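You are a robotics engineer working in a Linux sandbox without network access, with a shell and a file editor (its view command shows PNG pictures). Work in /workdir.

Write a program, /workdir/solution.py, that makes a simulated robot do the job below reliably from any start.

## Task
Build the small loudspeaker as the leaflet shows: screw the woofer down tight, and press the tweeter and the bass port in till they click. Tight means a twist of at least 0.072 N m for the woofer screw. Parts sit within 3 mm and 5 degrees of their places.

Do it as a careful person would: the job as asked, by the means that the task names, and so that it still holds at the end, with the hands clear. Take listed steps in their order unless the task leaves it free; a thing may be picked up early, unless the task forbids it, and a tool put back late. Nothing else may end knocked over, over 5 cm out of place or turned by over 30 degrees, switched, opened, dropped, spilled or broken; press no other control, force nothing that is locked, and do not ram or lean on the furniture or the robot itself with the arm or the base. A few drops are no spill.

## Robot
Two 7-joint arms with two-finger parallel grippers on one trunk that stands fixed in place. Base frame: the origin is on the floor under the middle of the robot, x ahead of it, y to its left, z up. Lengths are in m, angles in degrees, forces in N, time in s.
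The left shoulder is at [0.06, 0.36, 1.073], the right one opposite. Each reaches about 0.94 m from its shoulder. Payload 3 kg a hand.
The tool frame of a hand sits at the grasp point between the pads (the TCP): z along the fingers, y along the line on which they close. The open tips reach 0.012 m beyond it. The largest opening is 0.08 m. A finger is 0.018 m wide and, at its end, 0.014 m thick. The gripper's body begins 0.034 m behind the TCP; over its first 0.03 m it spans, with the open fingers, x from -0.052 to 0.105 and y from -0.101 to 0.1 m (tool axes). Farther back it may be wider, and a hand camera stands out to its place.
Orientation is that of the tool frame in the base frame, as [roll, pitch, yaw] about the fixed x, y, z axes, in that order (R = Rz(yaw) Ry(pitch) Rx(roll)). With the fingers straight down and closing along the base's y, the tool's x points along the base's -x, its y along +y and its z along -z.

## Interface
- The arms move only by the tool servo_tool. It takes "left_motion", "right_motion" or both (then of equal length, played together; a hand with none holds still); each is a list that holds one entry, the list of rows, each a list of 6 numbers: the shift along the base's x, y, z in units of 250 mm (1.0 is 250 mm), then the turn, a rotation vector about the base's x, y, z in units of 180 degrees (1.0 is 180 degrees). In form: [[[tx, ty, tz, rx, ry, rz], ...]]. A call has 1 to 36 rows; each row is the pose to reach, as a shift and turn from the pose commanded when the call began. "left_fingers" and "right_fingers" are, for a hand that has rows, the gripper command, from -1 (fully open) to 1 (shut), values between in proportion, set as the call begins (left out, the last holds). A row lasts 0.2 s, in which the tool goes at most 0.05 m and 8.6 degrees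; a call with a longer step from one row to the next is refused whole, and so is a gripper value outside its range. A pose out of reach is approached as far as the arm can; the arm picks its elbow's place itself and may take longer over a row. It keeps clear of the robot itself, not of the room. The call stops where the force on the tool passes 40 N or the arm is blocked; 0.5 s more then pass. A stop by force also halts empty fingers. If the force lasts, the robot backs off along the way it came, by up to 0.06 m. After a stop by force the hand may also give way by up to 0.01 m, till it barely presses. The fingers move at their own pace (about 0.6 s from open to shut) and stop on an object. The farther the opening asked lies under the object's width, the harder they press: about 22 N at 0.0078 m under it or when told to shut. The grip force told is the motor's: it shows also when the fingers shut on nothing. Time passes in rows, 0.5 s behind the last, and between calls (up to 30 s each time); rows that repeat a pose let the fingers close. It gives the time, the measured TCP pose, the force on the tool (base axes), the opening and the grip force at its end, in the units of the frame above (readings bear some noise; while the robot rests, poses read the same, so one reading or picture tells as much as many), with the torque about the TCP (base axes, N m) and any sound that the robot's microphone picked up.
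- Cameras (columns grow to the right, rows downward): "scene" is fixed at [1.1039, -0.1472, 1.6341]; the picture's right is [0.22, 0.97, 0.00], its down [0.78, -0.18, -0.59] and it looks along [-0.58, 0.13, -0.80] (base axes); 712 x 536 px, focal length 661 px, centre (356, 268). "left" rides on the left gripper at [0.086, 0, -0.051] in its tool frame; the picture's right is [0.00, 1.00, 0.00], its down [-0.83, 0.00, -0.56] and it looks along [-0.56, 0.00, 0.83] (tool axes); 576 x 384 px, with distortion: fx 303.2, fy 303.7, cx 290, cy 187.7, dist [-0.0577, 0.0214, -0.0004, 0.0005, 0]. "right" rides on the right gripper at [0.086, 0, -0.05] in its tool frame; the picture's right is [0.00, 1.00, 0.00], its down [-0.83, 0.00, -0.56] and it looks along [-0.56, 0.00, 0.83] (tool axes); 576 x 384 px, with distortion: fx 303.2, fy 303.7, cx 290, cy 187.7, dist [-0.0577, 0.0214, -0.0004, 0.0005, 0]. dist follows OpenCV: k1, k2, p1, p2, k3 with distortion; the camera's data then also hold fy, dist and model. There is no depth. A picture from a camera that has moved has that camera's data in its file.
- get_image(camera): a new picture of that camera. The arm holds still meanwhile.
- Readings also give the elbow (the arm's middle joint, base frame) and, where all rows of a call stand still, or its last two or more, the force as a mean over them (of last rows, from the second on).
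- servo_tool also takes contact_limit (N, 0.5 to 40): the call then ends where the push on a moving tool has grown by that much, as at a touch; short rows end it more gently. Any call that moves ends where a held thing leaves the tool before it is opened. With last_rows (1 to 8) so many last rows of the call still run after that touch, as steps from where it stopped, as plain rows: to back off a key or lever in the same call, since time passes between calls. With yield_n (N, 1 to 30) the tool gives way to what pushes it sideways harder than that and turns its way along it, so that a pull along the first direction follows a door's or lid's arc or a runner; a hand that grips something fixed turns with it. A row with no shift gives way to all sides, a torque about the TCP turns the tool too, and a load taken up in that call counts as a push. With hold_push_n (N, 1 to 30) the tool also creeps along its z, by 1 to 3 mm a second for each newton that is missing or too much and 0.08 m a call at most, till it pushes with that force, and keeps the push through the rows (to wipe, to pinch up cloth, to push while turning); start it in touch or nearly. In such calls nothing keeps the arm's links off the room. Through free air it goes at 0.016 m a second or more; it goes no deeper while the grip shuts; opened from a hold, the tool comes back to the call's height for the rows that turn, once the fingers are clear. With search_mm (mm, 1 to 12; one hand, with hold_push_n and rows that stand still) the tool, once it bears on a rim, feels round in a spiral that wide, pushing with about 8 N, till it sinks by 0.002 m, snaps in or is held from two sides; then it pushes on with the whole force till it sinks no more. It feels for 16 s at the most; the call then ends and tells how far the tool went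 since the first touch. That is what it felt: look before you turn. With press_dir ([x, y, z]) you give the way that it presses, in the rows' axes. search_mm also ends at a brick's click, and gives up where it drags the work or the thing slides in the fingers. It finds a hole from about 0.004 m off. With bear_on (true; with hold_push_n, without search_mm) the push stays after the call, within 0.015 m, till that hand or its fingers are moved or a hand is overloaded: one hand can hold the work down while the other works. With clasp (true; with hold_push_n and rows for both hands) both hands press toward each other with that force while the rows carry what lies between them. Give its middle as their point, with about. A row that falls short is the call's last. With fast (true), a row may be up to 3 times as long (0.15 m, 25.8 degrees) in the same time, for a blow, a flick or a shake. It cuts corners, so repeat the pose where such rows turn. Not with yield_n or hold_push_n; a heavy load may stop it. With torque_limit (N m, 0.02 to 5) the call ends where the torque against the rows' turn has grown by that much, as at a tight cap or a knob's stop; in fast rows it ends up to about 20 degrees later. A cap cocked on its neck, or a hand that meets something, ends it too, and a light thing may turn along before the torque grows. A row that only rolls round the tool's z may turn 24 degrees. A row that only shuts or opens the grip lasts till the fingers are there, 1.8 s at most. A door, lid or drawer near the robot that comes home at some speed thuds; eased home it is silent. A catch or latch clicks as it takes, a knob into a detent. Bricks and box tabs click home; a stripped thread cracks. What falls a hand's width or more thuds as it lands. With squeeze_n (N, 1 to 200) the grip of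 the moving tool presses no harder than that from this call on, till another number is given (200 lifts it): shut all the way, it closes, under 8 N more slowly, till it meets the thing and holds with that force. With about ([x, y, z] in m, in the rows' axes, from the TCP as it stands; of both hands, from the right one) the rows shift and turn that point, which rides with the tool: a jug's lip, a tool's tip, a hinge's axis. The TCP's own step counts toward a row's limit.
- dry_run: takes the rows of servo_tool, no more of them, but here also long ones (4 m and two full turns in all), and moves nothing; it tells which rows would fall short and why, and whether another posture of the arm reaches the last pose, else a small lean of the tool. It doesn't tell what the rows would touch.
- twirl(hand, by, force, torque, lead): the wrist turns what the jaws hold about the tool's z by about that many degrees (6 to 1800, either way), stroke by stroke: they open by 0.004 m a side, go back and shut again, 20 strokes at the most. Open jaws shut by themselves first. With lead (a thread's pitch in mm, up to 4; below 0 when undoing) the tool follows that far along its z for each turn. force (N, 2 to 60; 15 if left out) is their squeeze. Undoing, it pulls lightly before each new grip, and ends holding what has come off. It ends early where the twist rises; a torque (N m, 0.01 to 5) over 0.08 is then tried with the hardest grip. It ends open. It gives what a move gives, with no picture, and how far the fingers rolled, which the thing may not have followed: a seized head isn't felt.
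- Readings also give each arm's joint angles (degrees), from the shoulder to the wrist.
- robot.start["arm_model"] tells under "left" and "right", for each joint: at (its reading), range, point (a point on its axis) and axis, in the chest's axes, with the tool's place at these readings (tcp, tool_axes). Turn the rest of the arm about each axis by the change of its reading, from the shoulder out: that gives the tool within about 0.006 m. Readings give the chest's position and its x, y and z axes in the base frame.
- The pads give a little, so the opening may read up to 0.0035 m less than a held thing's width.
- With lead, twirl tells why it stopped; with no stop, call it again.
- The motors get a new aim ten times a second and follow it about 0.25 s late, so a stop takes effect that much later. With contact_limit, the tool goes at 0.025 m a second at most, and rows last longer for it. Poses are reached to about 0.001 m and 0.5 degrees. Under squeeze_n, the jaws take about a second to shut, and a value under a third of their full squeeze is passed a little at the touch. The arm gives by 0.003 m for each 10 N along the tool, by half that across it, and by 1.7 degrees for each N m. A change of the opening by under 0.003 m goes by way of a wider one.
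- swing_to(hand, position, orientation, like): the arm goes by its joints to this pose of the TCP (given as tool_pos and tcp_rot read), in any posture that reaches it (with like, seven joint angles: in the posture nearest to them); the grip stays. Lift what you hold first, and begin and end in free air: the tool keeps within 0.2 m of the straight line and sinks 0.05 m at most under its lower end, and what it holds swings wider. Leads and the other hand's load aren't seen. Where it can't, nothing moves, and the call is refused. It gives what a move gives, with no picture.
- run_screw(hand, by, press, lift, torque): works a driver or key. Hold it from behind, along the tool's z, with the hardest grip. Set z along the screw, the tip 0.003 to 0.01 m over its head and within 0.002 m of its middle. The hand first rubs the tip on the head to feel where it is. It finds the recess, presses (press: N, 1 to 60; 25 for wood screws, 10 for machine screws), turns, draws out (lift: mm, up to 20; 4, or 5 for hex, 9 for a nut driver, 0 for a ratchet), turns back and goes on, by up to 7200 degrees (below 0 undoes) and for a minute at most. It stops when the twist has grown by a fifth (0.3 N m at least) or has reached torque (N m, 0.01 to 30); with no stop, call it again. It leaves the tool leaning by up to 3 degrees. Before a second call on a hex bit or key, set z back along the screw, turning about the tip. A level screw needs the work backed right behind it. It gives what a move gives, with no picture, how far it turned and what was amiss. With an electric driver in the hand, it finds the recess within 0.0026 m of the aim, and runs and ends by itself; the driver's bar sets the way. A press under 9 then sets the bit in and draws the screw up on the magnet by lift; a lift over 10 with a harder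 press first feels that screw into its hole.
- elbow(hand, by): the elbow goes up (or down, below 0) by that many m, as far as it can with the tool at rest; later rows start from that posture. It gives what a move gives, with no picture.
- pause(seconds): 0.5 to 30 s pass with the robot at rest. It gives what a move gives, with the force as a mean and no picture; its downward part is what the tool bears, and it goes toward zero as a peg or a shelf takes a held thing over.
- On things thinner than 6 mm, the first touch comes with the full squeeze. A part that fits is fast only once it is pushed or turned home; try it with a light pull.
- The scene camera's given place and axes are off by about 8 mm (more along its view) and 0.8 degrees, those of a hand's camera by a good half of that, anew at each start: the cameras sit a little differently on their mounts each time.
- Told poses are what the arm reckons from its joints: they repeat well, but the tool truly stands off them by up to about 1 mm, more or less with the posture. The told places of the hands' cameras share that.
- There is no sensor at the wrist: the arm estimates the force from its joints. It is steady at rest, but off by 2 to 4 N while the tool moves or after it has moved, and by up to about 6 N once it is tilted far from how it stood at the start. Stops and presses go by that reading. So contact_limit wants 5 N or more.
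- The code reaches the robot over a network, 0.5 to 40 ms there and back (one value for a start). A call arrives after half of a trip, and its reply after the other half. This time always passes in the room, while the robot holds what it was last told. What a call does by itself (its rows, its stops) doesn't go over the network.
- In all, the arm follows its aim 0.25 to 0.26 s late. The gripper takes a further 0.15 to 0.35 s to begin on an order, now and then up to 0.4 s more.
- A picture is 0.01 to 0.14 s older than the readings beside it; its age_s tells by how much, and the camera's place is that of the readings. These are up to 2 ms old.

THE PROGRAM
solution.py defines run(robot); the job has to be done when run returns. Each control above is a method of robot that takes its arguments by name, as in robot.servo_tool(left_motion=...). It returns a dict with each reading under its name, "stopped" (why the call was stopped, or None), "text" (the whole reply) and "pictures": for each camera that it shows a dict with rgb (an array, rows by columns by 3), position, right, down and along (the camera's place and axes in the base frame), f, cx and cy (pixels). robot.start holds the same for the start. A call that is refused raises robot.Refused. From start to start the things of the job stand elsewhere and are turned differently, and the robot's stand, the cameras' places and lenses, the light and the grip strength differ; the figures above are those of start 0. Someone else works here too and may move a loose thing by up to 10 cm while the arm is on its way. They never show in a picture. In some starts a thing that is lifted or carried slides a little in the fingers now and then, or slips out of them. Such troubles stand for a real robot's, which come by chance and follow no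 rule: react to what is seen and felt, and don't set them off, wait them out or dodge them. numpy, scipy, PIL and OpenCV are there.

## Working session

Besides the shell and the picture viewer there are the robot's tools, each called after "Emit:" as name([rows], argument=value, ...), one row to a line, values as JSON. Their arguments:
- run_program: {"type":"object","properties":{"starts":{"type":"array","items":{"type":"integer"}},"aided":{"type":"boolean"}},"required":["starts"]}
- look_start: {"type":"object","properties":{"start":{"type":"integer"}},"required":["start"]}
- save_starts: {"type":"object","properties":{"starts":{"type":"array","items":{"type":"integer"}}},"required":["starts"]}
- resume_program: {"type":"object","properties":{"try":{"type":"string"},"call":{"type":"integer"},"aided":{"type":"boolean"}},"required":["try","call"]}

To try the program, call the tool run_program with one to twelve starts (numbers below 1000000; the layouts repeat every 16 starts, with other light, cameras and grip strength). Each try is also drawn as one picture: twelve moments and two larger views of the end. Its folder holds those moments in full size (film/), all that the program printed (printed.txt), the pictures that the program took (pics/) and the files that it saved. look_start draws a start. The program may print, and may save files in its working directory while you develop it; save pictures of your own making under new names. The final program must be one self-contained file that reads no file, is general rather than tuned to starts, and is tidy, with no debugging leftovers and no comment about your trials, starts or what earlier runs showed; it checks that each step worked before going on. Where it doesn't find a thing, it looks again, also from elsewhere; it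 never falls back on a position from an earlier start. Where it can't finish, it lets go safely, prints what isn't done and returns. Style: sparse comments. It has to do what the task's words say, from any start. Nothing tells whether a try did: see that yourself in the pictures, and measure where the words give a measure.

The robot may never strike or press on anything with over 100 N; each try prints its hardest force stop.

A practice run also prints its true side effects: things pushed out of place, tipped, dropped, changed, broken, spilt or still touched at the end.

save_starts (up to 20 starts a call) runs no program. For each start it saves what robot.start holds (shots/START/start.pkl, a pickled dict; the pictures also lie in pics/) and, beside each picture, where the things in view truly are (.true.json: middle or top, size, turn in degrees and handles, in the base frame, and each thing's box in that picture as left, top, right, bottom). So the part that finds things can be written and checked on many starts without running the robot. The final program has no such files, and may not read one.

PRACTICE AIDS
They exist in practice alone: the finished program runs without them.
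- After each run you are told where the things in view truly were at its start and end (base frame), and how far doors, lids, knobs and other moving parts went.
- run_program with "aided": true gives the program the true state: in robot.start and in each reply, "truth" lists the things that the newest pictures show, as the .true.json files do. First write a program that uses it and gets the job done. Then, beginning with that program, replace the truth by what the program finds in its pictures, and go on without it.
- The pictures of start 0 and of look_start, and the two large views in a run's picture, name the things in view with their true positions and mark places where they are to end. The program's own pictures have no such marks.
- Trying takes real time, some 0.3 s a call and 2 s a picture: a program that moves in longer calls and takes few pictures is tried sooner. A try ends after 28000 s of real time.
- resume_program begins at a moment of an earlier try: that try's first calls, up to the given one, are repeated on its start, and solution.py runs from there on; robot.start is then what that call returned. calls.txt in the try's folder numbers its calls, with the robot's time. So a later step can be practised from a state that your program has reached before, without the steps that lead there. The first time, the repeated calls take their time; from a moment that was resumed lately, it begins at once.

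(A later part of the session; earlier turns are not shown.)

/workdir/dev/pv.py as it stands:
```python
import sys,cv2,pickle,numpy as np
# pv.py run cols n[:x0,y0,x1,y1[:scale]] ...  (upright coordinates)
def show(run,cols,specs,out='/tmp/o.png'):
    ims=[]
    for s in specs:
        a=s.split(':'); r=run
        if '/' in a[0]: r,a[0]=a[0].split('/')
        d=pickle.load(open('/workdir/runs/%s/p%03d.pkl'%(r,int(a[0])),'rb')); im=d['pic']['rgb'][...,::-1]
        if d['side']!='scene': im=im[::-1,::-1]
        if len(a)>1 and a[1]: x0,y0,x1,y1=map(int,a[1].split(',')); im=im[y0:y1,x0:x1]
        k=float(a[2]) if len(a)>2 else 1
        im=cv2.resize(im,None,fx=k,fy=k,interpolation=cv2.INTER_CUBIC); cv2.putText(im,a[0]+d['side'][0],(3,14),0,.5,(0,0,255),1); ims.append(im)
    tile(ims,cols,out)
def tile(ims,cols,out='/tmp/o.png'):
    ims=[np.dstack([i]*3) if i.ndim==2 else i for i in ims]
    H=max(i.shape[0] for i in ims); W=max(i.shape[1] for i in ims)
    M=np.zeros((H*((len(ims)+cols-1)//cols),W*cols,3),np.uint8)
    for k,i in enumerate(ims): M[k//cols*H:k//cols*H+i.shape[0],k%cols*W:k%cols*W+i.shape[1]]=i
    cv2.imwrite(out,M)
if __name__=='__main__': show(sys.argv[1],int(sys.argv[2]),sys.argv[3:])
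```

```bash
cd /workdir; cat src/d4_bench.py src/e_arm.py
```

```text
# ---------------------------------------------------------------- the map of the table

@dataclass(frozen=True)
class Seat:
    """A part's place in the cabinet (mm): its foot when home, how much higher it first rests, and the hole's mouth."""
    kind: str
    foot: tuple
    proud: float
    mouth: float

    def at(self, above=0.0):
        return np.add(self.foot, UP * above) * MM

    @property
    def depth(self):
        return (self.mouth - self.foot[2] - self.proud) * MM


WOOFER = Seat('woofer', (0, 0, 66), 0, 100)
SCREWS = [Seat('screw', (x, y, 87), 5, 103) for x, y in ((-31, -31), (31, 31), (-31, 31), (31, -31))]
TWEETER = Seat('tweeter', (0, 67.5, 85), 1, 100)
PORT = Seat('port', (0, -67.5, 40), 1, 100)
SEATS = [WOOFER, *SCREWS, TWEETER, PORT]
HOLSTER = np.array([0, 0, 6]) * MM
PARTS = ('woofer', 'port', 'tweeter', 'screw')
HEAVY = ('cabinet', 'stand')


class Bench:
    def __init__(self):
        self.things, self.doubts = [], []
        self.filled, self.fast = set(), set()
        self.table = Thing('table', np.array([1.02, 0, TABLE]))
        self.corners, self.floor = None, np.zeros((0, 2), np.float32)

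    def all(self, kind):
        return [thing for thing in self.things if thing.kind == kind]

    def one(self, kind):
        if not self.all(kind):
            raise Trouble('the %s is not in sight' % kind)
        return self.all(kind)[0]

    def lacking(self, kind, held):
        """How many parts of a kind are neither in the cabinet, nor on the map, nor among the held kinds."""
        empty = [seat for seat in SEATS if seat.kind == kind and seat not in self.filled]
        return max(0, len(empty) - len(self.all(kind)) - held.count(kind))

    def rider(self, seat):
        cabinet = self.one('cabinet')
        return Thing(seat.kind, cabinet.world(seat.at(seat.proud * (seat not in self.fast))), cabinet.R)

    def train(self, base):
        """A heavy thing and what moves with it; the last of them is its handle."""
        return [base] + [driver for driver in self.all('driver') if base.kind == 'stand' and driver.upright]

    def slid(self, base, goal):
        return [thing.within(base.p, base.R).carried(goal.p, goal.R) for thing in self.train(base)]

    def others(self, *without):
        """What may hide a thing or show behind it."""
        seats = [seat for seat in SEATS if seat in self.filled and seat not in without]
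        return [thing for thing in self.things if thing.kind in LOOKS and thing not in without] + [
            self.rider(seat) for seat in seats]

    def obstacles(self, *without):
        """All but the table; the parts in the cabinet go with it."""
        seats = SEATS if any(thing.kind == 'cabinet' for thing in without) else ()
        return self.others(*without, *seats) + self.all('wall') + [thing for _, thing in self.doubts]

    def room(self, points):
        """How far the points keep inside the part of the table that is in use."""
        return min(min(cv2.pointPolygonTest(self.floor, tuple(point), True) for point in points[:, :2]) + 0.025,
                   (points[:, :2] - self.corners[0]).min(), (self.corners[1] - points[:, :2]).min())

    def find_cabinet(self, views):
        riders = [self.rider(seat) for seat in self.filled]
        fits = [near(cabinet, views, riders, 8, (-3, 0, 3)) for cabinet in self.all('cabinet')]
        share, cabinet = best(search('cabinet', views, [], TABLE, 1, 1, fits) or [(0, None)])
        if share < LIKELY:
            raise Trouble('the cabinet is not in sight')
        ways = [refine(spun(cabinet, angle), views, riders, spread_of(3, 3, 3, 0, 0, 2)) for angle in (0, 180)]
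        if self.filled:
            ways = [(thing.R[:, 0] @ self.one('cabinet').R[:, 0], thing) for _, thing in ways]
        cabinet = best(ways)[1]
        return replace(cabinet, p=np.r_[cabinet.p[:2], TABLE])

    def align(self, views):
        """Takes up each view's own small error by shifting it till the cabinet shows where the map has it."""
        cabinet = self.one('cabinet')
        for view in views:
            share, seen = refine(cabinet, [view], self.others(cabinet), spread_of(3, 3, 0, 0, 0, 1), width=4)
            if share > SURE:
                view.eye = view.eye + cabinet.p - seen.p

    def map_large(self, views, held):
        """Finds all but the parts anew; held lists the kinds that are in a hand."""
        cabinet, before = self.find_cabinet(views), self.things
        self.things, self.doubts = [cabinet], []
        self.align(views)
        for kind in ('leaflet', 'stand', 'driver', 'block', 'rack', 'hand driver'):
            if kind in held:
                continue
            fits = [self.in_stand(views)] if kind == 'driver' and self.all('stand') else []
            if not fits or fits[0][0] < LIKELY:
                fits = search(kind, views, self.others(), TABLE, 1 if kind == 'leaflet' else self.on_table())
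            self.things += [thing for share, thing in fits[:1] if share > LIKELY] or [
                thing for thing in before if thing.kind == kind and kind not in GRIPS]
            if kind == 'leaflet':
                self.corners = table_top(views, self.others())
        back = max([0.44] + [thing.bounds()[1][1] - 0.17 for thing in self.all('leaflet')])
        self.things.append(Thing('wall', np.array([0, back + 0.07, TABLE])))

    def on_table(self):
        return ((FIELD > self.corners[0] - 0.005) & (FIELD < self.corners[1])).all(-1)

    def in_stand(self, views):
        stand = self.one('stand')
        return near(Thing('driver', stand.world(HOLSTER), stand.R), views, self.others(), 3, range(0, 360, 15))

    def search_part(self, kind, views, region, count, guesses):
        """Fits of parts on the table or on the cabinet, best first; one counts more that stands where it stood."""
        known = self.others()
        top = (self.one('cabinet').distance(level_at(TABLE + 0.01).reshape(-1, 3)) < 0).reshape(region.shape)
        fits = [weighed(near(guess, views, known, 3), views, known) for guess in guesses if guess.kind == kind]
        fits = [(share + 0.1 * (share > 0.2), thing) for share, thing in fits]
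        for level, where in ((TABLE, region & ~top), (TABLE + 0.1, region & top)):
            fits = search(kind, views, known, level, where, count, fits)
        return [fit for fit in fits if (centre(fit[1])[:2] > self.corners[0] - 3 * MM).all()]

    def map_parts(self, views, before, held, sure):
        """Finds the loose parts; those that are not sure enough, and fallen screws, become doubts."""
        region = self.on_table() & (length(FIELD - self.one('cabinet').p[:2]) < 0.4)
        for kind in PARTS:
            count = self.lacking(kind, held)
            fits = self.search_part(kind, views, region, count, before)[:count + 5] if count else []
            self.things += [thing for share, thing in fits[:count] if share > sure and (stands(thing) or kind != 'screw')]
            if self.lacking(kind, held):
                self.doubts += [(share, thing) for share, thing in fits if share > 0.18 and thing not in self.things]
        outlines = [thing.outline()[:, :2] for thing in self.others()]
        self.floor = cv2.convexHull(np.float32(np.vstack([self.floor, *outlines])))[:, 0]

    def search_near(self, doubt, views):
        """The best fit, if any, that close views give at or near a doubtful part."""
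        return self.search_part(doubt.kind, views, length(FIELD - centre(doubt)[:2]) < 0.02, 1, [])[:1]

    def in_seat(self, seat, views):
        """How well a part shows at a seat, and where it is."""
        rider, others = self.rider(seat), self.others(seat)
        turns = [(0, 0, 0)]
        if seat is WOOFER:
            turns += [(0, 0, yaw) for yaw in span(42, 6)]
        elif seat in SCREWS and seat not in self.fast:
            turns += [turn(way) @ [12, 0, 0] for way in range(0, 360, 45)]
        starts = [nudged(rider, spread_of(0, 0, 0, *by), rider.world(UP * seat.depth), np.eye(3)) for by in turns]
        start = best([slide(start, views, others, changes_of(z=span(1))) for start in starts], 0.05)[1]
        return track(start, views, others, spread_of(0.7, 0.7, 1.5, 1, 1, 2), changes_of(z=range(-5, 11)))

    def check_seat(self, seat, views):
        """Notes whether a seat is filled; a part that sits askew in it counts as loose."""
        share, part = self.in_seat(seat, views)
        rider = self.rider(seat)
        off = part.within(rider.p, rider.R)
        if share > (FAIR if seat in SCREWS and len(views) > 1 else SURE):
            beside = length(off.world(UP * seat.depth)[:2]) > 3 * MM
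            if beside or off.p[2] > 3 * MM or seat is WOOFER and abs(off.yaw) > 2.5:
                self.things.append(part)
            else:
                self.filled.add(seat)

    def locate(self, views, thing, *held):
        """Brings the place of a thing that rests up to date."""
        turning = np.clip(np.degrees(1.5 * MM / LOOKS[thing.kind].radius), 2, 6)
        changes = changes_of(span(7), span(7), yaw=span(9 * (thing.kind == 'stand'), 3))
        share, seen = track(thing, views, self.others(thing) + list(held), spread_of(1.5, 1.5, 0, 0, 0, turning),
                            changes, (centre(thing), np.eye(3)))
        if share < (FAINT if not thing.upright else LIKELY if thing.kind in ('screw', 'cabinet') else FAIR):
            raise Trouble('the %s is not where it was seen' % thing.kind)
        thing.p, thing.R = seen.p, seen.R


# ---------------------------------------------------------------- the arms

PARKED = {'left': [0.50, 0.31, 1.29], 'right': [0.48, -0.38, 1.20]}


class Arm:
    def __init__(self, robot, side, readings):
        self.robot, self.side, self.readings = robot, side, readings
        self.sign = 1 if side == 'left' else -1
        self.chain = Chain(robot.start['arm_model'][side], np.array(robot.start['chest position']))
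        self.home = np.r_[PARKED[side], 0, 0, 0]
        self.mount = np.zeros(6)
        self.held = self.pinch = None
        self.yaw = self.clicks = 0

    def read(self, name):
        return np.array(self.readings['%s_%s' % (self.side, name)], float)

    @property
    def pose(self):
        R = Rotation.from_euler('xyz', self.read('tcp_rot'), degrees=True).as_matrix()
        angles = Rotation.from_matrix(R @ DOWN).as_euler('ZYX', degrees=True)
        return self.unwound(np.r_[self.read('tool_pos'), angles])

    @property
    def joints(self):
        return np.radians(self.read('joint angles'))

    def unwound(self, poses):
        """The same poses with the yaw near the last one commanded, or else inside the wrist's range."""
        poses = np.array(poses, float)
        low = -180 - 85 * self.sign
        change = (poses[..., 3] - self.yaw + 180) % 360 - 180
        poses[..., 3] = np.where(np.abs(change) < 30, self.yaw + change, (poses[..., 3] - low) % 360 + low)
        return poses

    def strain(self, poses, things):
        """How awkward each pose is; infinite where it is out of reach or the arm would touch."""
        q, reached = self.chain.solve(poses, self.joints, self.pose)
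        twisted = reached & (np.abs(q[:, 4]) > np.radians(70))
        if twisted.any():
            reached[twisted] = self.chain.solve(shifted(poses[twisted], UP * 0.25), q[twisted], poses[twisted])[1]
        spare = np.degrees(np.minimum(q - self.chain.limits[:, 0], self.chain.limits[:, 1] - q)).min(1)
        gap = clearance(self.chain.balls(q), things, 0.03)
        cost = np.maximum(0, [12 - spare, *([[50], [22]] - np.degrees(q.T[[3, 5]]))]).T @ [1 / 8, 1 / 8, 1 / 5]
        cost += (0.03 - gap) / 0.015
        cost += (q[:, 2] / 0.9) ** 2 + np.maximum(0, 0.1 - self.sign * poses[:, 1]) * 2 + 0.3 * (self.sign > 0)
        return np.where(reached & (gap > SAFE), cost, np.inf)

    @property
    def opening(self):
        return float(self.read('grip_width'))

    @property
    def frame(self):
        pose = self.pose
        return pose[:3], axes(pose)

    @property
    def load(self):
        """What the hand holds, in the base frame."""
        return self.held.carried(*self.frame)

    @property
    def lean(self):
        """How far the top of the held thing is tipped toward the camera."""
        return np.degrees(np.arctan2(self.held.R[0, 2], -self.held.R[2, 2]))

    def balls(self):
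        return np.vstack([hand_balls(self.opening)] + ([as_balls(self.held.surface())] if self.held else []))

    def servo(self, poses, opening=None, **options):
        start, poses = self.pose, np.atleast_2d(poses)
        turns = turn_between(axes(start), axes(poses)) / 180
        options[self.side + '_motion'] = [np.c_[(poses[:, :3] - start[:3]) / 0.25, turns].tolist()]
        if opening is not None:
            options[self.side + '_fingers'] = float(np.clip(1 - opening / 0.04, -1, 1))
        reply = self.robot.servo_tool(**options)
        self.readings.update(reply)
        self.yaw = poses[-1, 3]
        self.clicks += 'snap' in reply['text']
        stopped = reply['stopped'] or ''
        if self.held and (self.opening < 0.8 * MM or 'left the tool' in stopped):
            kind, self.held = self.held.kind, None
            self.servo([self.pose] * 3, self.opening + 0.01)
            raise Trouble('the %s left the fingers' % kind)
        if 'was blocked' in stopped:
            raise Trouble('the %s arm was blocked' % self.side)
        return stopped

    def move(self, *corners, step=0.04, opening=None):
        rows, last = [], self.pose
        for corner in corners:
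            if length(corner - last) > 1e-4:
                rows += [*between(last, corner, step, 6.3), corner]
            last = corner
        rows = rows[:-1] or [last]
        for first in range(0, len(rows), 26):
            stopped = self.servo(rows[first:first + 26], opening)
            if stopped:
                raise Trouble('the %s arm was stopped: %s' % (self.side, stopped))
        if length(self.pose[:3] - last[:3]) > 6 * MM or length(turn_between(axes(self.pose), axes(last))) > 4:
            raise NoWay('the %s arm fell short' % self.side)

    def swing_home(self):
        """Goes by its joints to the parking place, in the plainest posture; tells whether it could."""
        plain = self.chain.solve(self.home[None], np.radians([0, -10, 0, 110, 0, 80, 0]), self.home)[0][0]
        try:
            reply = self.robot.swing_to(hand=self.side, position=self.home[:3].tolist(), orientation=[180, 0, 180],
                                        like=np.degrees(plain).tolist())
        except self.robot.Refused:
            return False
        self.readings.update(reply)
        return True

    def retreat(self, things):
        """Leaves an awkward posture: up as far as the elbow has room, then home, if need be with the hand levelled."""
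        way = between(self.pose, shifted(self.pose, UP * max(0, 1.2 - self.pose[2])), 0.015)
        room = clearance(self.chain.balls(self.chain.solve(way, self.joints, self.pose)[0]), things) > 0
        self.servo(way[:max(1, np.argmin([*(room | (way[:, 2] < 1.05)), False]))])
        if not self.swing_home():
            self.servo(np.linspace(self.pose, self.pose * [1, 1, 1, 0.8, 0, 0], 21)[1:])
            self.swing_home()

    def rise(self, by, step=0.015):
        self.servo(between(self.pose, shifted(self.pose, UP * by), step))

    def sink(self, spot, stages=3):
        """Brings the foot of the held thing down to a spot in steps, each taking up the last one's error."""
        for z in np.linspace(self.load.p[2], spot[2], stages + 1)[1:]:
            error = np.r_[spot[:2], z] - self.load.p
            if length(error[:2]) < 0.3 * MM:
                error[:2] = 0
            self.servo(between(self.pose, shifted(self.pose, error), 4 * MM))

    def feel(self, by, step=1.2 * MM, limit=7.0):
        """Shifts the hand downward until something is in the way; tells whether it got all the way."""
        goal = self.pose[:3] + by
        for _ in range(6):
            start = self.pose
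            stopped = self.servo(between(start, shifted(start, by), max(step, length(by) / 34)), contact_limit=limit)
            by = UP * (goal[2] - self.pose[2])
            if -by[2] < (0.5 if stopped else 1.8) * MM:
                return True
            if not stopped or 'passed its limit' in stopped or start[2] - self.pose[2] < 0.4 * MM:
                break
        return False

    def gauge(self, spot):
        """Touches a level spot with the held thing's foot, which tells how far along the line of sight that is."""
        self.sink(spot + UP * 4 * MM, 1)
        if not self.feel(-UP * 9 * MM):
            sight = self.held.p - EYE
            shift = sight * (spot[2] - self.load.p[2]) / (self.frame[1] @ sight)[2]
            self.held.p, self.pinch = self.held.p + shift, self.pinch + shift
        self.rise(0.016)

    def fingers(self, opening):
        for _ in range(3):
            before = self.opening
            self.servo([self.pose] * 5, opening)
            if abs(self.opening - opening) < MM or opening == 0 and self.read('grasp_force') > 12 \
                    and abs(self.opening - before) < 0.5 * MM:
                break

    def take_back(self, held, width):
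        """Grips a screw again if it has clung to a pad."""
        if held.kind == 'screw':
            self.fingers(0)
            self.held = held if abs(self.opening - width) < 2.5 * MM else None

    def view(self, masked=False):
        """A new picture; masked leaves out the held thing like the fingers."""
        picture = self.robot.get_image(camera=self.side)['pictures'][self.side]
        p, R = self.frame
        fingers = [Thing('finger', p + R[:, 1] * side * self.opening / 2, R * [side, side, 1]) for side in (-1, 1)]
        return View(picture, self.mount, fingers + ([self.load] if masked and self.held else []))

    def see_gripped(self, view, others):
        """Finds how closing the fingers has moved a thing."""
        p, R = self.frame
        share, seen = refine(self.load, [view], others, spread_of(0.6, 0.4, 0.1, 0.7, 1, 2), (p + R @ self.pinch, R))
        if share > LIKELY:
            self.held = seen.within(p, R)

    def see_held(self, view, others):
        """Finds how a thing has slid or tipped in the fingers."""
        p, R = self.frame
        fit = (refit_screw if self.held.kind == 'screw' else refit)(self.load, [view], others, (p + R @ self.pinch, R))
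        if fit[0] < FAINT:
            raise Trouble('the %s does not show in the fingers' % self.held.kind)
        self.held = fit[1].within(p, R)
```

```bash
cd /workdir; cat src/a_geometry.py src/b_planning.py
```

```text
"""Builds the small loudspeaker: woofer, its four screws, tweeter and bass port."""
import itertools
from contextlib import suppress
from dataclasses import dataclass, field, replace

import cv2
import numpy as np
from scipy.optimize import least_squares
from scipy.spatial.transform import Rotation

MM = 0.001
UP = np.array([0.0, 0.0, 1.0])
DOWN = np.diag([-1.0, 1.0, -1.0])
TABLE = 0.73


class Trouble(Exception):
    """A step that did not work."""


class NoWay(Trouble):
    """A move for which there is no room or reach."""


# ---------------------------------------------------------------- shapes

def turn(yaw=0.0, pitch=0.0, roll=0.0):
    return Rotation.from_euler('ZYX', [yaw, pitch, roll], degrees=True).as_matrix()


def axes(pose):
    """Tool axes of poses given as x, y, z, yaw, pitch, roll; all angles nil is straight down."""
    return Rotation.from_euler('ZYX', np.asarray(pose)[..., 3:], degrees=True).as_matrix() @ DOWN


def turn_between(a, b):
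    """The rotation vector, in degrees, that takes the axes a to the axes b."""
    return Rotation.from_matrix(b @ a.T).as_rotvec(degrees=True)


def shifted(pose, by):
    return pose + np.concatenate([by, np.zeros(np.shape(by))], -1)


def grid(*ranges):
    return np.array(list(itertools.product(*ranges)), float)


def length(v):
    return np.linalg.norm(v, axis=-1)


@dataclass
class Solid:
    """An upright box or cylinder in a thing's frame."""
    middle: np.ndarray
    half: np.ndarray
    round: bool

    def distance(self, points):
        x, y, z = np.abs(points - self.middle).T
        q = [np.hypot(x, y) - self.half[0]] if self.round else [x - self.half[0], y - self.half[1]]
        q = np.array(q + [z - self.half[2]])
        return np.sqrt((np.maximum(q, 0) ** 2).sum(0)) + np.minimum(q.max(0), 0)

    def rim(self):
        a, b = (np.linspace(-h, h, int(h / 0.004) + 2) for h in self.half[:2])
        if self.round:
            angles = np.linspace(0, 2 * np.pi, 3 * len(a) + 2, endpoint=False)
            ring = self.half[0] * np.c_[np.cos(angles), np.sin(angles)]
        else:
            ring = np.vstack([grid(a, b[[0, -1]]), grid(a[[0, -1]], b)])
        return self.middle + np.c_[ring, np.zeros(len(ring))]

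    def surface(self):
        heights = np.linspace(-1, 1, int(self.half[2] / 0.004) + 2) * self.half[2]
        return np.vstack([self.rim() + UP * z for z in heights])


def box(x, y, low, high, at=(0, 0)):
    return Solid(np.array([*at, (low + high) / 2]) * MM, np.array([x, y, high - low]) * MM / 2, False)


def cylinder(across, low, high):
    return replace(box(across, across, low, high), round=True)


CORNERS = grid(*[(-1, 1)] * 3)
SOLIDS = {
    'cabinet': [box(110, 200, 0, 100)],
    'woofer': [cylinder(44, 0, 16), cylinder(50, 16, 34), box(74, 74, 34, 37), cylinder(58, 37, 46)],
    'tweeter': [cylinder(29.6, 0, 15), cylinder(42, 15, 25.5)],
    'port': [cylinder(25.2, 0, 60), cylinder(36, 60, 65)],
    'screw': [cylinder(4.8, 0, 16), cylinder(8.5, 16, 20)],
    'driver': [cylinder(6, 0, 90), cylinder(28, 90, 115), box(8, 62, 98, 107), box(42, 42, 115, 220)],
    'stand': [box(105, 70, 0, 70)],
    'block': [box(144, 36, 0, 24)],
    'hand driver': [cylinder(33, 0, 103), cylinder(8, 103, 204)],
    'rack': [box(118, 210, 0, 28), box(118, 206, 28, 140)],
    'leaflet': [box(428, 314, -200, 3, (0, 157))],
    'finger': [box(22, 17, -10, 13, (0, 7.5)), box(24, 28, -45, -6, (0, 18))],
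    'table': [box(1400, 2000, -60, 0)],
    'wall': [box(4000, 1000, -1000, 1000, (0, 500))],
}


@dataclass(eq=False)
class Thing:
    kind: str
    p: np.ndarray
    R: np.ndarray = field(default_factory=turn)

    def world(self, points):
        return np.asarray(points) @ self.R.T + self.p

    def distance(self, points):
        local = (points - self.p) @ self.R
        return np.min([solid.distance(local) for solid in SOLIDS[self.kind]], 0)

    def surface(self):
        return self.world(np.vstack([solid.surface() for solid in SOLIDS[self.kind]]))

    def outline(self):
        """Points round its footprint, a little above the table, as balls."""
        points = self.world(np.vstack([solid.rim() for solid in SOLIDS[self.kind]]))
        return as_balls(points * [1, 1, 0] + UP * (TABLE + 0.012))

    def bounds(self):
        corners = self.world(np.vstack([s.middle + CORNERS * s.half for s in SOLIDS[self.kind]]))
        return corners.min(0), corners.max(0)

    def within(self, p, R):
        """The same thing, told in the frame p, R."""
        return Thing(self.kind, (self.p - p) @ R, R.T @ self.R)

    def carried(self, p, R):
        return Thing(self.kind, R @ self.p + p, R @ self.R)

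    @property
    def yaw(self):
        return np.degrees(np.arctan2(self.R[1, 0], self.R[0, 0]))

    @property
    def tilt(self):
        return np.degrees(np.arccos(np.clip(self.R[2, 2], -1, 1)))

    @property
    def upright(self):
        return self.tilt < 15


def clearance(balls, things, far=0.02):
    """Least gap between sets of balls (..., n, 4) and the things."""
    flat = balls.reshape(-1, 4)
    x, y, z, r = np.ascontiguousarray(flat.T)
    reach = r + far
    gap = np.full(len(flat), far)
    for thing in things:
        low, high = thing.bounds()
        near = np.flatnonzero((z - reach < high[2]) & (x + reach > low[0]) & (x - reach < high[0])
                              & (y + reach > low[1]) & (y - reach < high[1]))
        if len(near):
            gap[near] = np.minimum(gap[near], thing.distance(flat[near, :3]) - r[near])
    return gap.reshape(balls.shape[:-1]).min(-1)


def as_balls(points, radius=0.0):
    return np.concatenate([points, np.broadcast_to(radius, points.shape[:-1])[..., None]], -1)


def posed(balls, poses):
    """Balls of the tool frame at each of the poses."""
    poses = np.atleast_2d(poses)
    return as_balls(balls[:, :3] @ axes(poses).transpose(0, 2, 1) + poses[:, None, :3], balls[:, 3])


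def hand_balls(opening):
    w = opening / 2 / MM
    rods = [((6, w + 3, 9), (6, w + 3, -3), 3), ((6, w + 11, 9), (6, w + 11, -3), 3),
            ((5, w + 12, -8), (5, w + 20, -24), 6), ((5, w + 20, -24), (5, w + 20, -32), 6),
            ((12, 4, -43), (12, 94, -43), 8), ((12, 92, -50), (15, 92, -106), 11)]
    rods = [(np.multiply(a, s), np.multiply(b, s), r) for a, b, r in rods
            for s in itertools.product((-1, 1), (-1, 1), (1,))]
    rods += [((0, -78, -62), (0, 78, -62), 25), ((0, -76, -92), (0, 76, -92), 28),
             ((0, 0, -140), (0, 0, -220), 52), ((0, -70, -132), (0, 70, -132), 25),
             ((30, 0, -84), (80, 0, -70), 12)]
    for y in (-9, 9):
        rods += [((-44, y, -54), (-44, y, -80), 8), ((-44, y, -54), (-26, y, -54), 8),
                 ((80, y, -64), (94, y, -54), 7), ((94, y, -54), (105, y, -70), 7)]
    balls = []
    for a, b, r in rods:
        count = int(length(np.subtract(a, b)) / max(r * 0.8, 4)) + 2
        balls.append(as_balls(np.linspace(a, b, count), r))
    return np.vstack(balls) * MM


# ---------------------------------------------------------------- kinematics

class Chain:
    def __init__(self, model, chest):
        self.rest = np.radians(model['at'])
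        self.limits = np.radians(model['range']) + np.radians([4, -4])
        self.points = np.array(model['point']) + chest
        self.axes = np.array(model['axis']) / length(model['axis'])[:, None]
        self.tcp = np.array(model['tcp']) + chest
        self.R = np.array(model['tool_axes']).T

    def forward(self, q):
        R, t = np.tile(np.eye(3), (len(q), 1, 1)), np.zeros((len(q), 3))
        points, hinges = [], []
        for j, (point, axis) in enumerate(zip(self.points, self.axes)):
            points.append(R @ point + t)
            hinges.append(R @ axis)
            R = R @ Rotation.from_rotvec(np.outer(q[:, j] - self.rest[j], axis)).as_matrix()
            t = points[-1] - R @ point
        return R @ self.tcp + t, R @ self.R, np.stack(points, 1), np.stack(hinges, 1)

    def solve(self, poses, q, pose):
        """Joints that the arm takes on its way from q at pose to each of the poses, and which it reaches.

        It must not stretch out, nor straighten its wrist on the way, which would then flip."""
        q, bent = np.broadcast_to(q, (len(poses), 7)), True
        for share in np.minimum(np.arange(1, 25) / 14, 1):
            aim = pose + (poses - pose) * share
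            p, R, points, hinges = self.forward(q)
            error = np.c_[aim[:, :3] - p, 0.3 * Rotation.from_matrix(axes(aim) @ R.transpose(0, 2, 1)).as_rotvec()]
            J = np.concatenate([np.cross(hinges, p[:, None] - points), 0.3 * hinges], 2)
            step = (J @ np.linalg.solve(J.transpose(0, 2, 1) @ J + 3e-4 * np.eye(6), error[..., None]))[..., 0]
            step *= np.minimum(1, 0.5 / np.abs(step).max(1).clip(1e-9))[:, None]
            q = np.clip(q + step, *self.limits.T)
            bent &= q[:, 5] > np.radians(9)
        return q, bent & (q[:, 3] > np.radians(38)) & (length(error) < 0.7 * MM)

    def balls(self, q):
        _, _, points, hinges = self.forward(q)
        wrist, side = points[:, 5], -np.sign(self.points[0, 1]) * hinges[:, 5]
        back = hinges[:, 4] * np.sign((hinges[:, 4] * (points[:, 3] - wrist)).sum(1))[:, None]
        spots = [(0, 0, 55), (50, 0, 55), (85, 0, 50), (90, 70, 45), (70, 140, 45), (20, 210, 65), (0, 280, 65)]
        centres = [wrist + (a * side + b * back) * MM for a, b, _ in spots] + [points[:, 3], points[:, 2]]
        return as_balls(np.stack(centres, 1), np.array([r for *_, r in spots] + [85, 85]) * MM)


# ---------------------------------------------------------------- planning

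@dataclass
class Grip:
    """Where the fingers take a kind of thing (mm) and how far the hand may lean (degrees)."""
    point: tuple
    width: float
    opening: float
    depths: tuple
    pitch: float
    across: tuple = ()
    along: tuple = (0,)
    skew: float = 0


GRIPS = {
    'woofer': Grip((0, 0, 42), 58, 76, (8.5,), 0),
    'tweeter': Grip((0, 0, 20), 42, 58, (6,), 30),
    'port': Grip((0, 0, 62), 36, 50, (3,), 30),
    'screw': Grip((0, 0, 18), 8.5, 19, (5.5, 8), 50, (), (0, -3.5, 3.5)),
    'driver': Grip((0, 0, 194), 42, 64, (0,), 0, (0, 90)),
    'cabinet': Grip((0, 89.7, 94), 20.5, 30, (3,), 20, (0,)),
}
SIDE_GRIPS = {
    'woofer': Grip((0, 0, 42), 58, 76, (8.5, 10), 50, (0,), (0, -3, 3)),
    'tweeter': Grip((0, 0, 20), 42, 58, (4, 7), 50, (0,), (0, -3, 3)),
    'port': Grip((0, 0, 62), 36, 50, (3, 6), 50, (0,), (0, -3, 3)),
    'screw': Grip((0, 0, 18), 8.5, 19, (9, 10), 30, (0,), (0, -2.5, 2.5, -5, 5)),
    'driver': Grip((0, 0, 175), 42, 64, (0,), 45, (0,)),
}
TAIL_GRIPS = {
    'woofer': Grip((0, 0, 8), 44, 62, (4,), 50),
    'tweeter': Grip((0, 0, 5), 29.6, 46, (6,), 50),
    'port': Grip((0, 0, 8), 25.2, 42, (3,), 50),
    'screw': Grip((0, 0, 4), 4.8, 16, (6,), 50),
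}
# For only shifting a fallen part, at whatever angle; its width is then not known.
LOOSE_GRIPS = {
    'woofer': Grip((0, 0, 30), 0, 80, (4, 12), 50, (), (0, -10, 10)),
    'tweeter': Grip((0, 0, 16), 0, 64, (2, 6), 50),
    'port': Grip((0, 0, 31), 0, 80, (2, 8), 50, (), (0, -14, 14)),
    'screw': Grip((0, 0, 12), 0, 32, (9, 10.5), 40, (), (0, -3, 3, -6, 6)),
}
# A last resort, since a screw that is gripped askew shifts in the fingers.
SKEW_GRIP = replace(GRIPS['screw'], skew=24)
SAFE = 4 * MM
HOVER = np.array([0, 0, 0.03])
EYE = np.array([0.086, 0.0, -0.05])


def grip_for(thing):
    grips = GRIPS if thing.upright else SIDE_GRIPS if thing.tilt < 130 else TAIL_GRIPS
    if thing.kind not in grips:
        raise NoWay('the %s has fallen over' % thing.kind)
    return grips[thing.kind]


def effort(poses):
    return (poses[:, 4] / 40) ** 2 + (poses[:, 5] / 16) ** 2


def heading(thing):
    return thing.yaw if thing.upright else np.degrees(np.arctan2(thing.R[1, 2], thing.R[0, 2]))


def grasps(thing, grip):
    """Poses from which the fingers can close on a thing, and what speaks against each."""
    pitches = [p for p in range(-40, 51, 5) if abs(p) <= grip.pitch]
    rolls = [r for r in range(-24, 25, 8) if abs(r) <= grip.skew]
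    yaws = [a + b for a in grip.across for b in (0, 180)] or range(0, 360, 10)
    along, depth, yaw, pitch, roll = grid(grip.along, grip.depths, yaws, pitches, rolls).T
    poses = np.c_[np.tile(thing.world(np.array(grip.point) * MM), (len(yaw), 1)), yaw + heading(thing), pitch, roll]
    R = axes(poses)
    poses = shifted(poses, -(R[:, :, 0] * along[:, None] + R[:, :, 2] * depth[:, None]) * MM)
    costs = effort(poses) + 0.2 * (depth - grip.depths[0]) + np.abs(along) / max(*grip.along, 1)
    if thing.upright:
        panel_hidden = thing.kind == 'driver' and np.abs(np.sin(np.radians(yaw)))
        return poses, costs + 1.5 * panel_hidden + np.maximum(0, -pitch) / 60
    gap = clearance(posed(hand_balls((grip.width or grip.opening) * MM), poses), [thing])
    if not grip.width:
        fits, costs = gap > 2.5 * MM, costs + 2 * np.abs(np.sin(np.radians(2 * yaw))) + np.abs(np.sin(np.radians(yaw)))
    else:
        lean = np.degrees(np.arccos(np.clip(-R[:, :, 2] @ thing.R[:, 2], -1, 1)))
        # A screw can be turned in the fingers later, most easily if it points away from the camera.
        most = 180 if thing.tilt > 130 else np.where(yaw > 90, 83, 67) if thing.kind == 'screw' else 62
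        fits, costs = (gap > -MM) & (lean < most), costs + lean / 6
    return poses[fits], costs[fits]


def choose(arms, poses, costs, balls, things, grounds, watch=None, hover=HOVER, count=1):
    """The best of the poses that an arm reaches without touching anything: (arm, pose) pairs.

    The hand may come closer to the grounds. The camera must see the point to watch from where it hovers."""
    order = np.argsort(costs, kind='stable')
    found = []
    for start in range(0, len(order), 400):
        chunk = order[start:start + 400]
        if len(found) >= count and costs[chunk[0]] > found[count - 1][0]:
            break
        for sparse in (7, 1):
            placed = posed(balls[::sparse], poses[chunk])
            gap = np.minimum(clearance(placed, things, 0.012), clearance(placed, grounds) + 2.5 * MM)
            chunk, gap = chunk[gap >= SAFE], gap[gap >= SAFE]
            if not len(chunk):
                break
        if len(chunk) and watch is not None:
            eyes = posed(as_balls(EYE[None]), shifted(poses[chunk], hover))[:, 0, :3]
            seen = clearance(as_balls(np.linspace(watch, eyes, 24, axis=1)), things + grounds) > 3 * MM
            chunk, gap = chunk[seen], gap[seen]
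        for arm in arms if len(chunk) else ():
            own = arm.unwound(poses[chunk])
            strain = arm.strain(own, things + grounds)
            total = costs[chunk] + (0.012 - gap) / (3 * MM) + strain + np.abs(own[:, 3] - arm.pose[3]) / 600
            found += [(t, arm, pose) for t, pose in zip(total, own) if np.isfinite(t)]
        found.sort(key=lambda entry: entry[0])
    return [entry[1:] for entry in found[:count]]


def between(a, b, step=0.01, degrees=4.0):
    count = int(max(length(b[:3] - a[:3]) / step, length(b[3:] - a[3:]) / degrees)) + 1
    return np.linspace(a, b, count + 1)[1:]


def route(arm, goal, balls, things):
    """Corners of the lowest free way to a pose: straight up, across, straight down."""
    start = arm.pose
    middle = (start + goal) / 2
    toward = arm.chain.points[0] - middle[:3]
    detours = [[], [shifted(middle, toward * [0.2, 0.2, 0]) * [1, 1, 1, 1, 0, 0]],
               [shifted(start, toward * [0.25, 0.25, 0])], [shifted(goal, toward * [0.25, 0.25, 0])]]
    for detour in detours:
        for height in np.arange(min(start[2], goal[2], 1.25), 1.26, 0.015):
            corners = [np.r_[c[:2], max(c[2], height), c[3:]] for c in (start, *detour, goal)]
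            way = np.vstack([between(a, b) for a, b in zip(corners, corners[1:])])
            if clearance(posed(balls, way), things).min() < 0.012:
                continue
            if np.isfinite(arm.strain(np.vstack([corners, way[::3]]), things)).all():
                return corners + [goal]
    raise NoWay('no free way for the %s arm' % arm.side)


def placings(held, pose, spot, yaws):
    """Tool poses that stand a held thing upright on a spot, turned to each of the yaws."""
    thing = held.carried(pose[:3], axes(pose))
    lean = np.cross(thing.R[:, 2], UP)
    level = Rotation.from_rotvec(lean / max(length(lean), 1e-9) * np.radians(thing.tilt)).as_matrix()
    upright = replace(thing, R=level @ thing.R)
    R = np.array([turn(yaw - upright.yaw) @ level @ axes(pose) for yaw in yaws])
    return np.c_[spot - R @ held.p, Rotation.from_matrix(R @ DOWN).as_euler('ZYX', degrees=True)]


def viewing(target, distance, yaw, pitch):
    """Tool poses that aim the hand's camera at a point from a distance."""
    distance, yaw, pitch = np.broadcast_arrays(*np.atleast_1d(distance, yaw, pitch))
    poses = np.c_[np.broadcast_to(target, (len(yaw), 3)), yaw, pitch, 0 * yaw]
    offsets = EYE + np.outer(distance, [-0.56, 0, 0.83])
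    return shifted(poses, -np.einsum('nij,nj->ni', axes(poses), offsets))
```

```bash
cd /workdir; cat dev/se.py; echo ------; cat dev/se4.py; echo -----; cat dev/harness.py; echo ----; cat dev/fumble.py; echo ----; cat dev/res.py
```

```text
from l1 import *
from pv import tile
import cv2
C=pickle.load(open('/tmp/sd.pkl','rb'))
for c in C:
    c['V']=[]
    for pic,m,eye,f in c['pics']:
        v=S.View(pic,m,[S.Thing(*x) for x in f]); v.eye=eye; v.raw=pic['rgb']; c['V'].append(v)
    c['O']=[S.Thing(*x) for x in c['others']]
if __name__=='__main__':
    ims=[]
    L=[c for c in C if c['t'] and c['t'].get('tilt',0)>60]
    for c in L[::5][:9]:
        v=c['V'][0]; u=v.pixels(np.array(c['t']['centre'])); g=v.grey
        med=cv2.medianBlur(np.uint8(g),31).astype(np.float32); lv=med+10
        d=np.abs(g-med)/lv; s=np.hypot(v.slopes[...,0],v.slopes[...,2])/lv
        row=[np.uint8(np.clip(cv2.getRectSubPix(np.float32(x),(64,64),tuple(map(float,u))),0,255)) for x in (g*1.5,d*800,s*2500)]
        ims.append(cv2.resize(np.hstack(row),None,fx=2,fy=2,interpolation=cv2.INTER_NEAREST))
    tile(ims,3)
------
import pickle,numpy as np
C=pickle.load(open('/tmp/sd.pkl','rb')); R=pickle.load(open('/tmp/se3.pkl','rb'))
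for k in (0,1):
  for lam in (0,.1,.2,.3,.45):
    ok=[];neg=[];bad=[];mar=[]
    for i,(c,rows) in enumerate(zip(C,R)):
        sc=[r[2]*r[3]/(r[3]+50)+lam*r[k] for r in rows]; r=rows[np.argmax(sc)]
        if not c['t']: neg.append(max(sc)); continue
        if r[4]<4.5 and abs(r[5]-c['t'].get('tilt',0))<20: ok.append(max(sc)); mar.append(np.diff(np.sort(sc))[-1])
        else: bad.append(i)
    print(k,lam,'ok',len(ok),'bad',bad,'pos',np.percentile(ok,[0,5,20,50]).round(2).tolist(),'neg',np.percentile(neg,[50,80,90,95,100]).round(2).tolist(),'margin',np.percentile(mar,[5,20,50]).round(2).tolist())
-----


import pickle, sys, traceback, copy
np.set_printoptions(precision=1, suppress=True, linewidth=200)
KIND={'loudspeaker cabinet':'cabinet','woofer':'woofer','tweeter':'tweeter','bass port':'port','woofer screw':'screw','yellow screwdriver block':'stand','woofer screw block':'block','electric cross screwdriver':'driver'}
MID={'cabinet':.05,'woofer':.023,'tweeter':.0125,'port':.0325,'screw':.01,'stand':.035,'block':.012,'driver':.153}
class Recorder:
    def __init__(s,robot): s._r=robot; s.start=robot.start; s.Refused=robot.Refused; s.n=0; s.k=0; s.job=None; s.truth=[]
    def __getattr__(s,name):
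        f=getattr(s._r,name)
        def call(**kw):
            o=f(**kw); s.k+=1; s.truth=o.get('truth') or s.truth
            fr=sys._getframe(1); names=[]
            while fr and fr.f_code.co_name not in('run','advance'): names.append(fr.f_code.co_name); fr=fr.f_back
            tag='<'.join(n for n in names if n not in('servo','view','build','<lambda>','wrapped','attempt','go','view_among'))
            extra=[x[:150] for x in o['text'].split('\n') if x.startswith(('heard','stopped','row','left hand','right hand')) or 'short' in x]
            extra=['touch' if 'as much as was asked' in x else x for x in extra]
            side=kw.get('hand') or ('left' if 'left_motion' in kw else 'right')
            if name=='get_image':
                s.n+=1; j=s.job
                pickle.dump({'pic':o['pictures'][kw['camera']],'side':kw['camera'],'tag':tag,'call':s.k,'last':{k:v for k,v in {**j.readings,**o}.items() if k not in('pictures','arm_model')},'state':state(j)},open('p%03d.pkl'%s.n,'wb'))
                LOG.write('%d pic %d %s %s\n'%(s.k,s.n,kw['camera'],tag))
            else: LOG.write('%d t%s %s %s %s %s w%s F%s q%s %s\n'%(s.k,o['t'],side[0],tag,o[side+'_tool_pos'],o[side+'_tcp_rot'],o[side+'_grip_width'],o[side+'_wrist_force'],[round(x) for x in o[side+'_joint angles']],extra or ''))
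            if set(extra)-{'touch','heard: snap'}: print('  call',s.k,tag[:30],[x[:90] for x in extra])
            LOG.flush()
            return o
        return call
def flat(t): return t and (t.kind,t.p.copy(),t.R.copy())
def state(j):
    b=j.bench; ix=lambda S:sorted(SEATS.index(x) for x in S)
    return dict(things=[flat(t) for t in b.things],filled=ix(b.filled),fast=ix(b.fast),tried=ix(j.tried),corners=b.corners,floor=b.floor,held=[flat(a.held) for a in j.arms],pinch=[a.pinch for a in j.arms],
        mounts=[a.mount.copy() for a in j.arms],homes={k:flat(t) for k,t in j.homes.items()},flags={k:getattr(j,k) for k in('calibrated','failures','mapped','checked','checks')})
def restore(j,d):
    b=j.bench; T=lambda t:t and Thing(*t); b.things=[T(t) for t in d['things']]; b.corners,b.floor=d['corners'],d['floor']
    b.filled,b.fast,j.tried=({SEATS[i] for i in d[k]} for k in('filled','fast','tried')); j.homes={k:T(t) for k,t in d['homes'].items()}
    for a,h,p,m in zip(j.arms,d['held'],d['pinch'],d['mounts']): a.held,a.pinch=T(h),p; a.mount[:]=m
    for k,v in d['flags'].items(): setattr(j,k,v)
def err(t):
    c=[x for x in REC.truth if KIND.get(x['name'])==t.kind]
    if not c: return '%s at %s tilt %.0f'%(t.kind,t.p*1000,t.tilt)
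    m=t.world([0,0,MID[t.kind]]); x=min(c,key=lambda x:length(np.array(x['centre'])-m)); per={'woofer':90,'driver':180}.get(t.kind,180)
    return '%s err %s yaw %.1f tilt %.1f/%s'%(t.kind,(m-x['centre'])*1000,(t.yaw-x['yaw']+per/2)%per-per/2,t.tilt,x.get('tilt',0))
def note(*a): LOG.write('   # '+' '.join(map(str,a))+'\n'); LOG.flush()
def spy(owner,name,after):
    f=getattr(owner,name) if owner else globals()[name]
    def wrapped(*a,**k):
        try: r=f(*a,**k)
        except Exception as e: note(name,'raised',repr(e),'last share %.2f'%SH[0]); raise
        after(r,*a); return r
    if owner: setattr(owner,name,wrapped)
    else: globals()[name]=wrapped
SH=[0]
def keep(r,*a): SH[0]=r[0]
def setup(robot):
    global LOG,REC
    LOG=open('log.txt','w'); REC=Recorder(robot); job=REC.job=Job(REC)
    spy(None,'refine',keep); spy(None,'track',keep)
    spy(Bench,'locate',lambda r,b,v,t,*h:note('locate %.2f'%SH[0],err(t)))
    spy(Arm,'see_gripped',lambda r,a,*x:note('gripped %.2f'%SH[0],err(a.load),'hand',a.pose[3:]))
    spy(Arm,'see_held',lambda r,a,*x:note('held %.2f'%SH[0],err(a.load)))
    spy(Bench,'in_seat',lambda r,b,s,v:note('in_seat %.2f'%r[0],err(r[1]),'off',(r[1].p-b.rider(s).p)*1000,'%.1f'%r[1].within(b.rider(s).p,b.rider(s).R).yaw))
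    spy(Bench,'map_parts',lambda r,b,*a:note('map',[(t.kind,(t.p[:2]*1000).round().tolist()) for t in b.things],'doubts',[(round(s,2),t.kind,(t.p*1000).round().tolist(),round(t.tilt)) for s,t in b.doubts]))
    spy(Bench,'search_part',lambda r,b,k,v,*a:note('search',k,len(v),[(round(s,2),(t.p*1000).round().tolist(),round(t.tilt)) for s,t in r[:6]]))
    g0=Arm.gauge
    def gauge(a,spot):
        b=a.held.p.copy(); g0(a,spot); note('gauge %.1f'%((a.held.p-b)@(b-EYE)/length(b-EYE)*1000))
    Arm.gauge=gauge
    spy(Handler,'way_to_place',lambda r,*a:note('place',r))
    spy(Job,'run_down',lambda r,j,a,h:note('run_down',r,'sunk %.1f'%((h[2]-a.load.p[2])*1000)))
    def attempt(self,action,*a):
        try: action(*a); return True
        except Exception as e:
            print('Setback:',repr(e),'call',REC.k,'pic',REC.n,[f.name for f in traceback.extract_tb(e.__traceback__) if f.name not in('wrapped','<lambda>')][2:]); note('SETBACK',repr(e),traceback.format_exc() if not isinstance(e,Trouble) else '')
            if globals().get('STOP_AFTER') is not None and self.failures>=STOP_AFTER: self.failures=99
            return False
    Job.attempt=attempt
    return job
def run(robot):
    job=setup(robot); job.build(); print('calls',REC.k,'t',job.readings['t'])
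def resumed(robot,run,pic):
    d=pickle.load(open('/workdir/runs/%s/p%03d.pkl'%(run,pic),'rb')); n=int(run.split('start')[1])
    st=pickle.load(open('/workdir/shots/%d/start.pkl'%n,'rb'))
    for k in('arm_model','chest position'): robot.start.setdefault(k,st[k])
    job=setup(robot); job.readings.update(robot.pause(seconds=.5)); restore(job,d['state']); return job
----

def fumble(job,plan,only):
    """plan: kind -> how many takes are spoilt; only: words of the steps to do"""
    steps=Job.steps; Job.steps=lambda s:[x for x in steps(s) if any(w in x[0] for w in only)]
    take=Handler.take; rng=np.random.default_rng(int(abs(REC.start['left_tool_pos'][0])*1e4))
    def spoilt(self,t,g=None):
        if not plan.get(t.kind) or not t.upright: return take(self,t,g)
        plan[t.kind]-=1
        if t.kind=='screw':
            g=grip_for(t); arm,pose=self.approach(t,self.ways_to_take(t,count=6),g); arm.move(pose,step=.01)
            y=axes(pose)[:,1]*rng.choice([-1,1]); arm.move(shifted(pose,y*.011),shifted(pose,y*.014+UP*.03),step=.004)
        else:
            arm=take(self,t); arm.rise(.03); a=rng.uniform(0,6.28); p=arm.pose+[0,0,0,0,35*np.cos(a),25*np.sin(a)]
            if t.kind=='driver': arm.rise(.06); p=arm.pose+[-.02,-.03,0,0,0,0]
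            arm.move(p); arm.held=None; arm.fingers(min(.08,arm.opening+.02))
        raise Trouble('FUMBLED')
    Handler.take=spoilt
def run(robot):
    job=setup(robot); fumble(job,dict(PLAN),ONLY); job.build(); print('calls',REC.k,'t',job.readings['t'])
----

def run(robot):
    import glob
    t=robot.start['t']; run,pic=next((r,p) for r,p in CASES if abs(pickle.load(open('/workdir/runs/%s/p%03d.pkl'%(r,p),'rb'))['last']['t']-t)<.6)
    job=resumed(robot,run,pic); job.mapped=False; job.failures=1
    for a in job.arms: a.yaw=a.pose[3]
    steps=Job.steps; Job.steps=lambda s:[x for x in steps(s) if any(w in x[0] for w in ONLY)]
    job.build(); print('calls',REC.k,'t',job.readings['t'])
```

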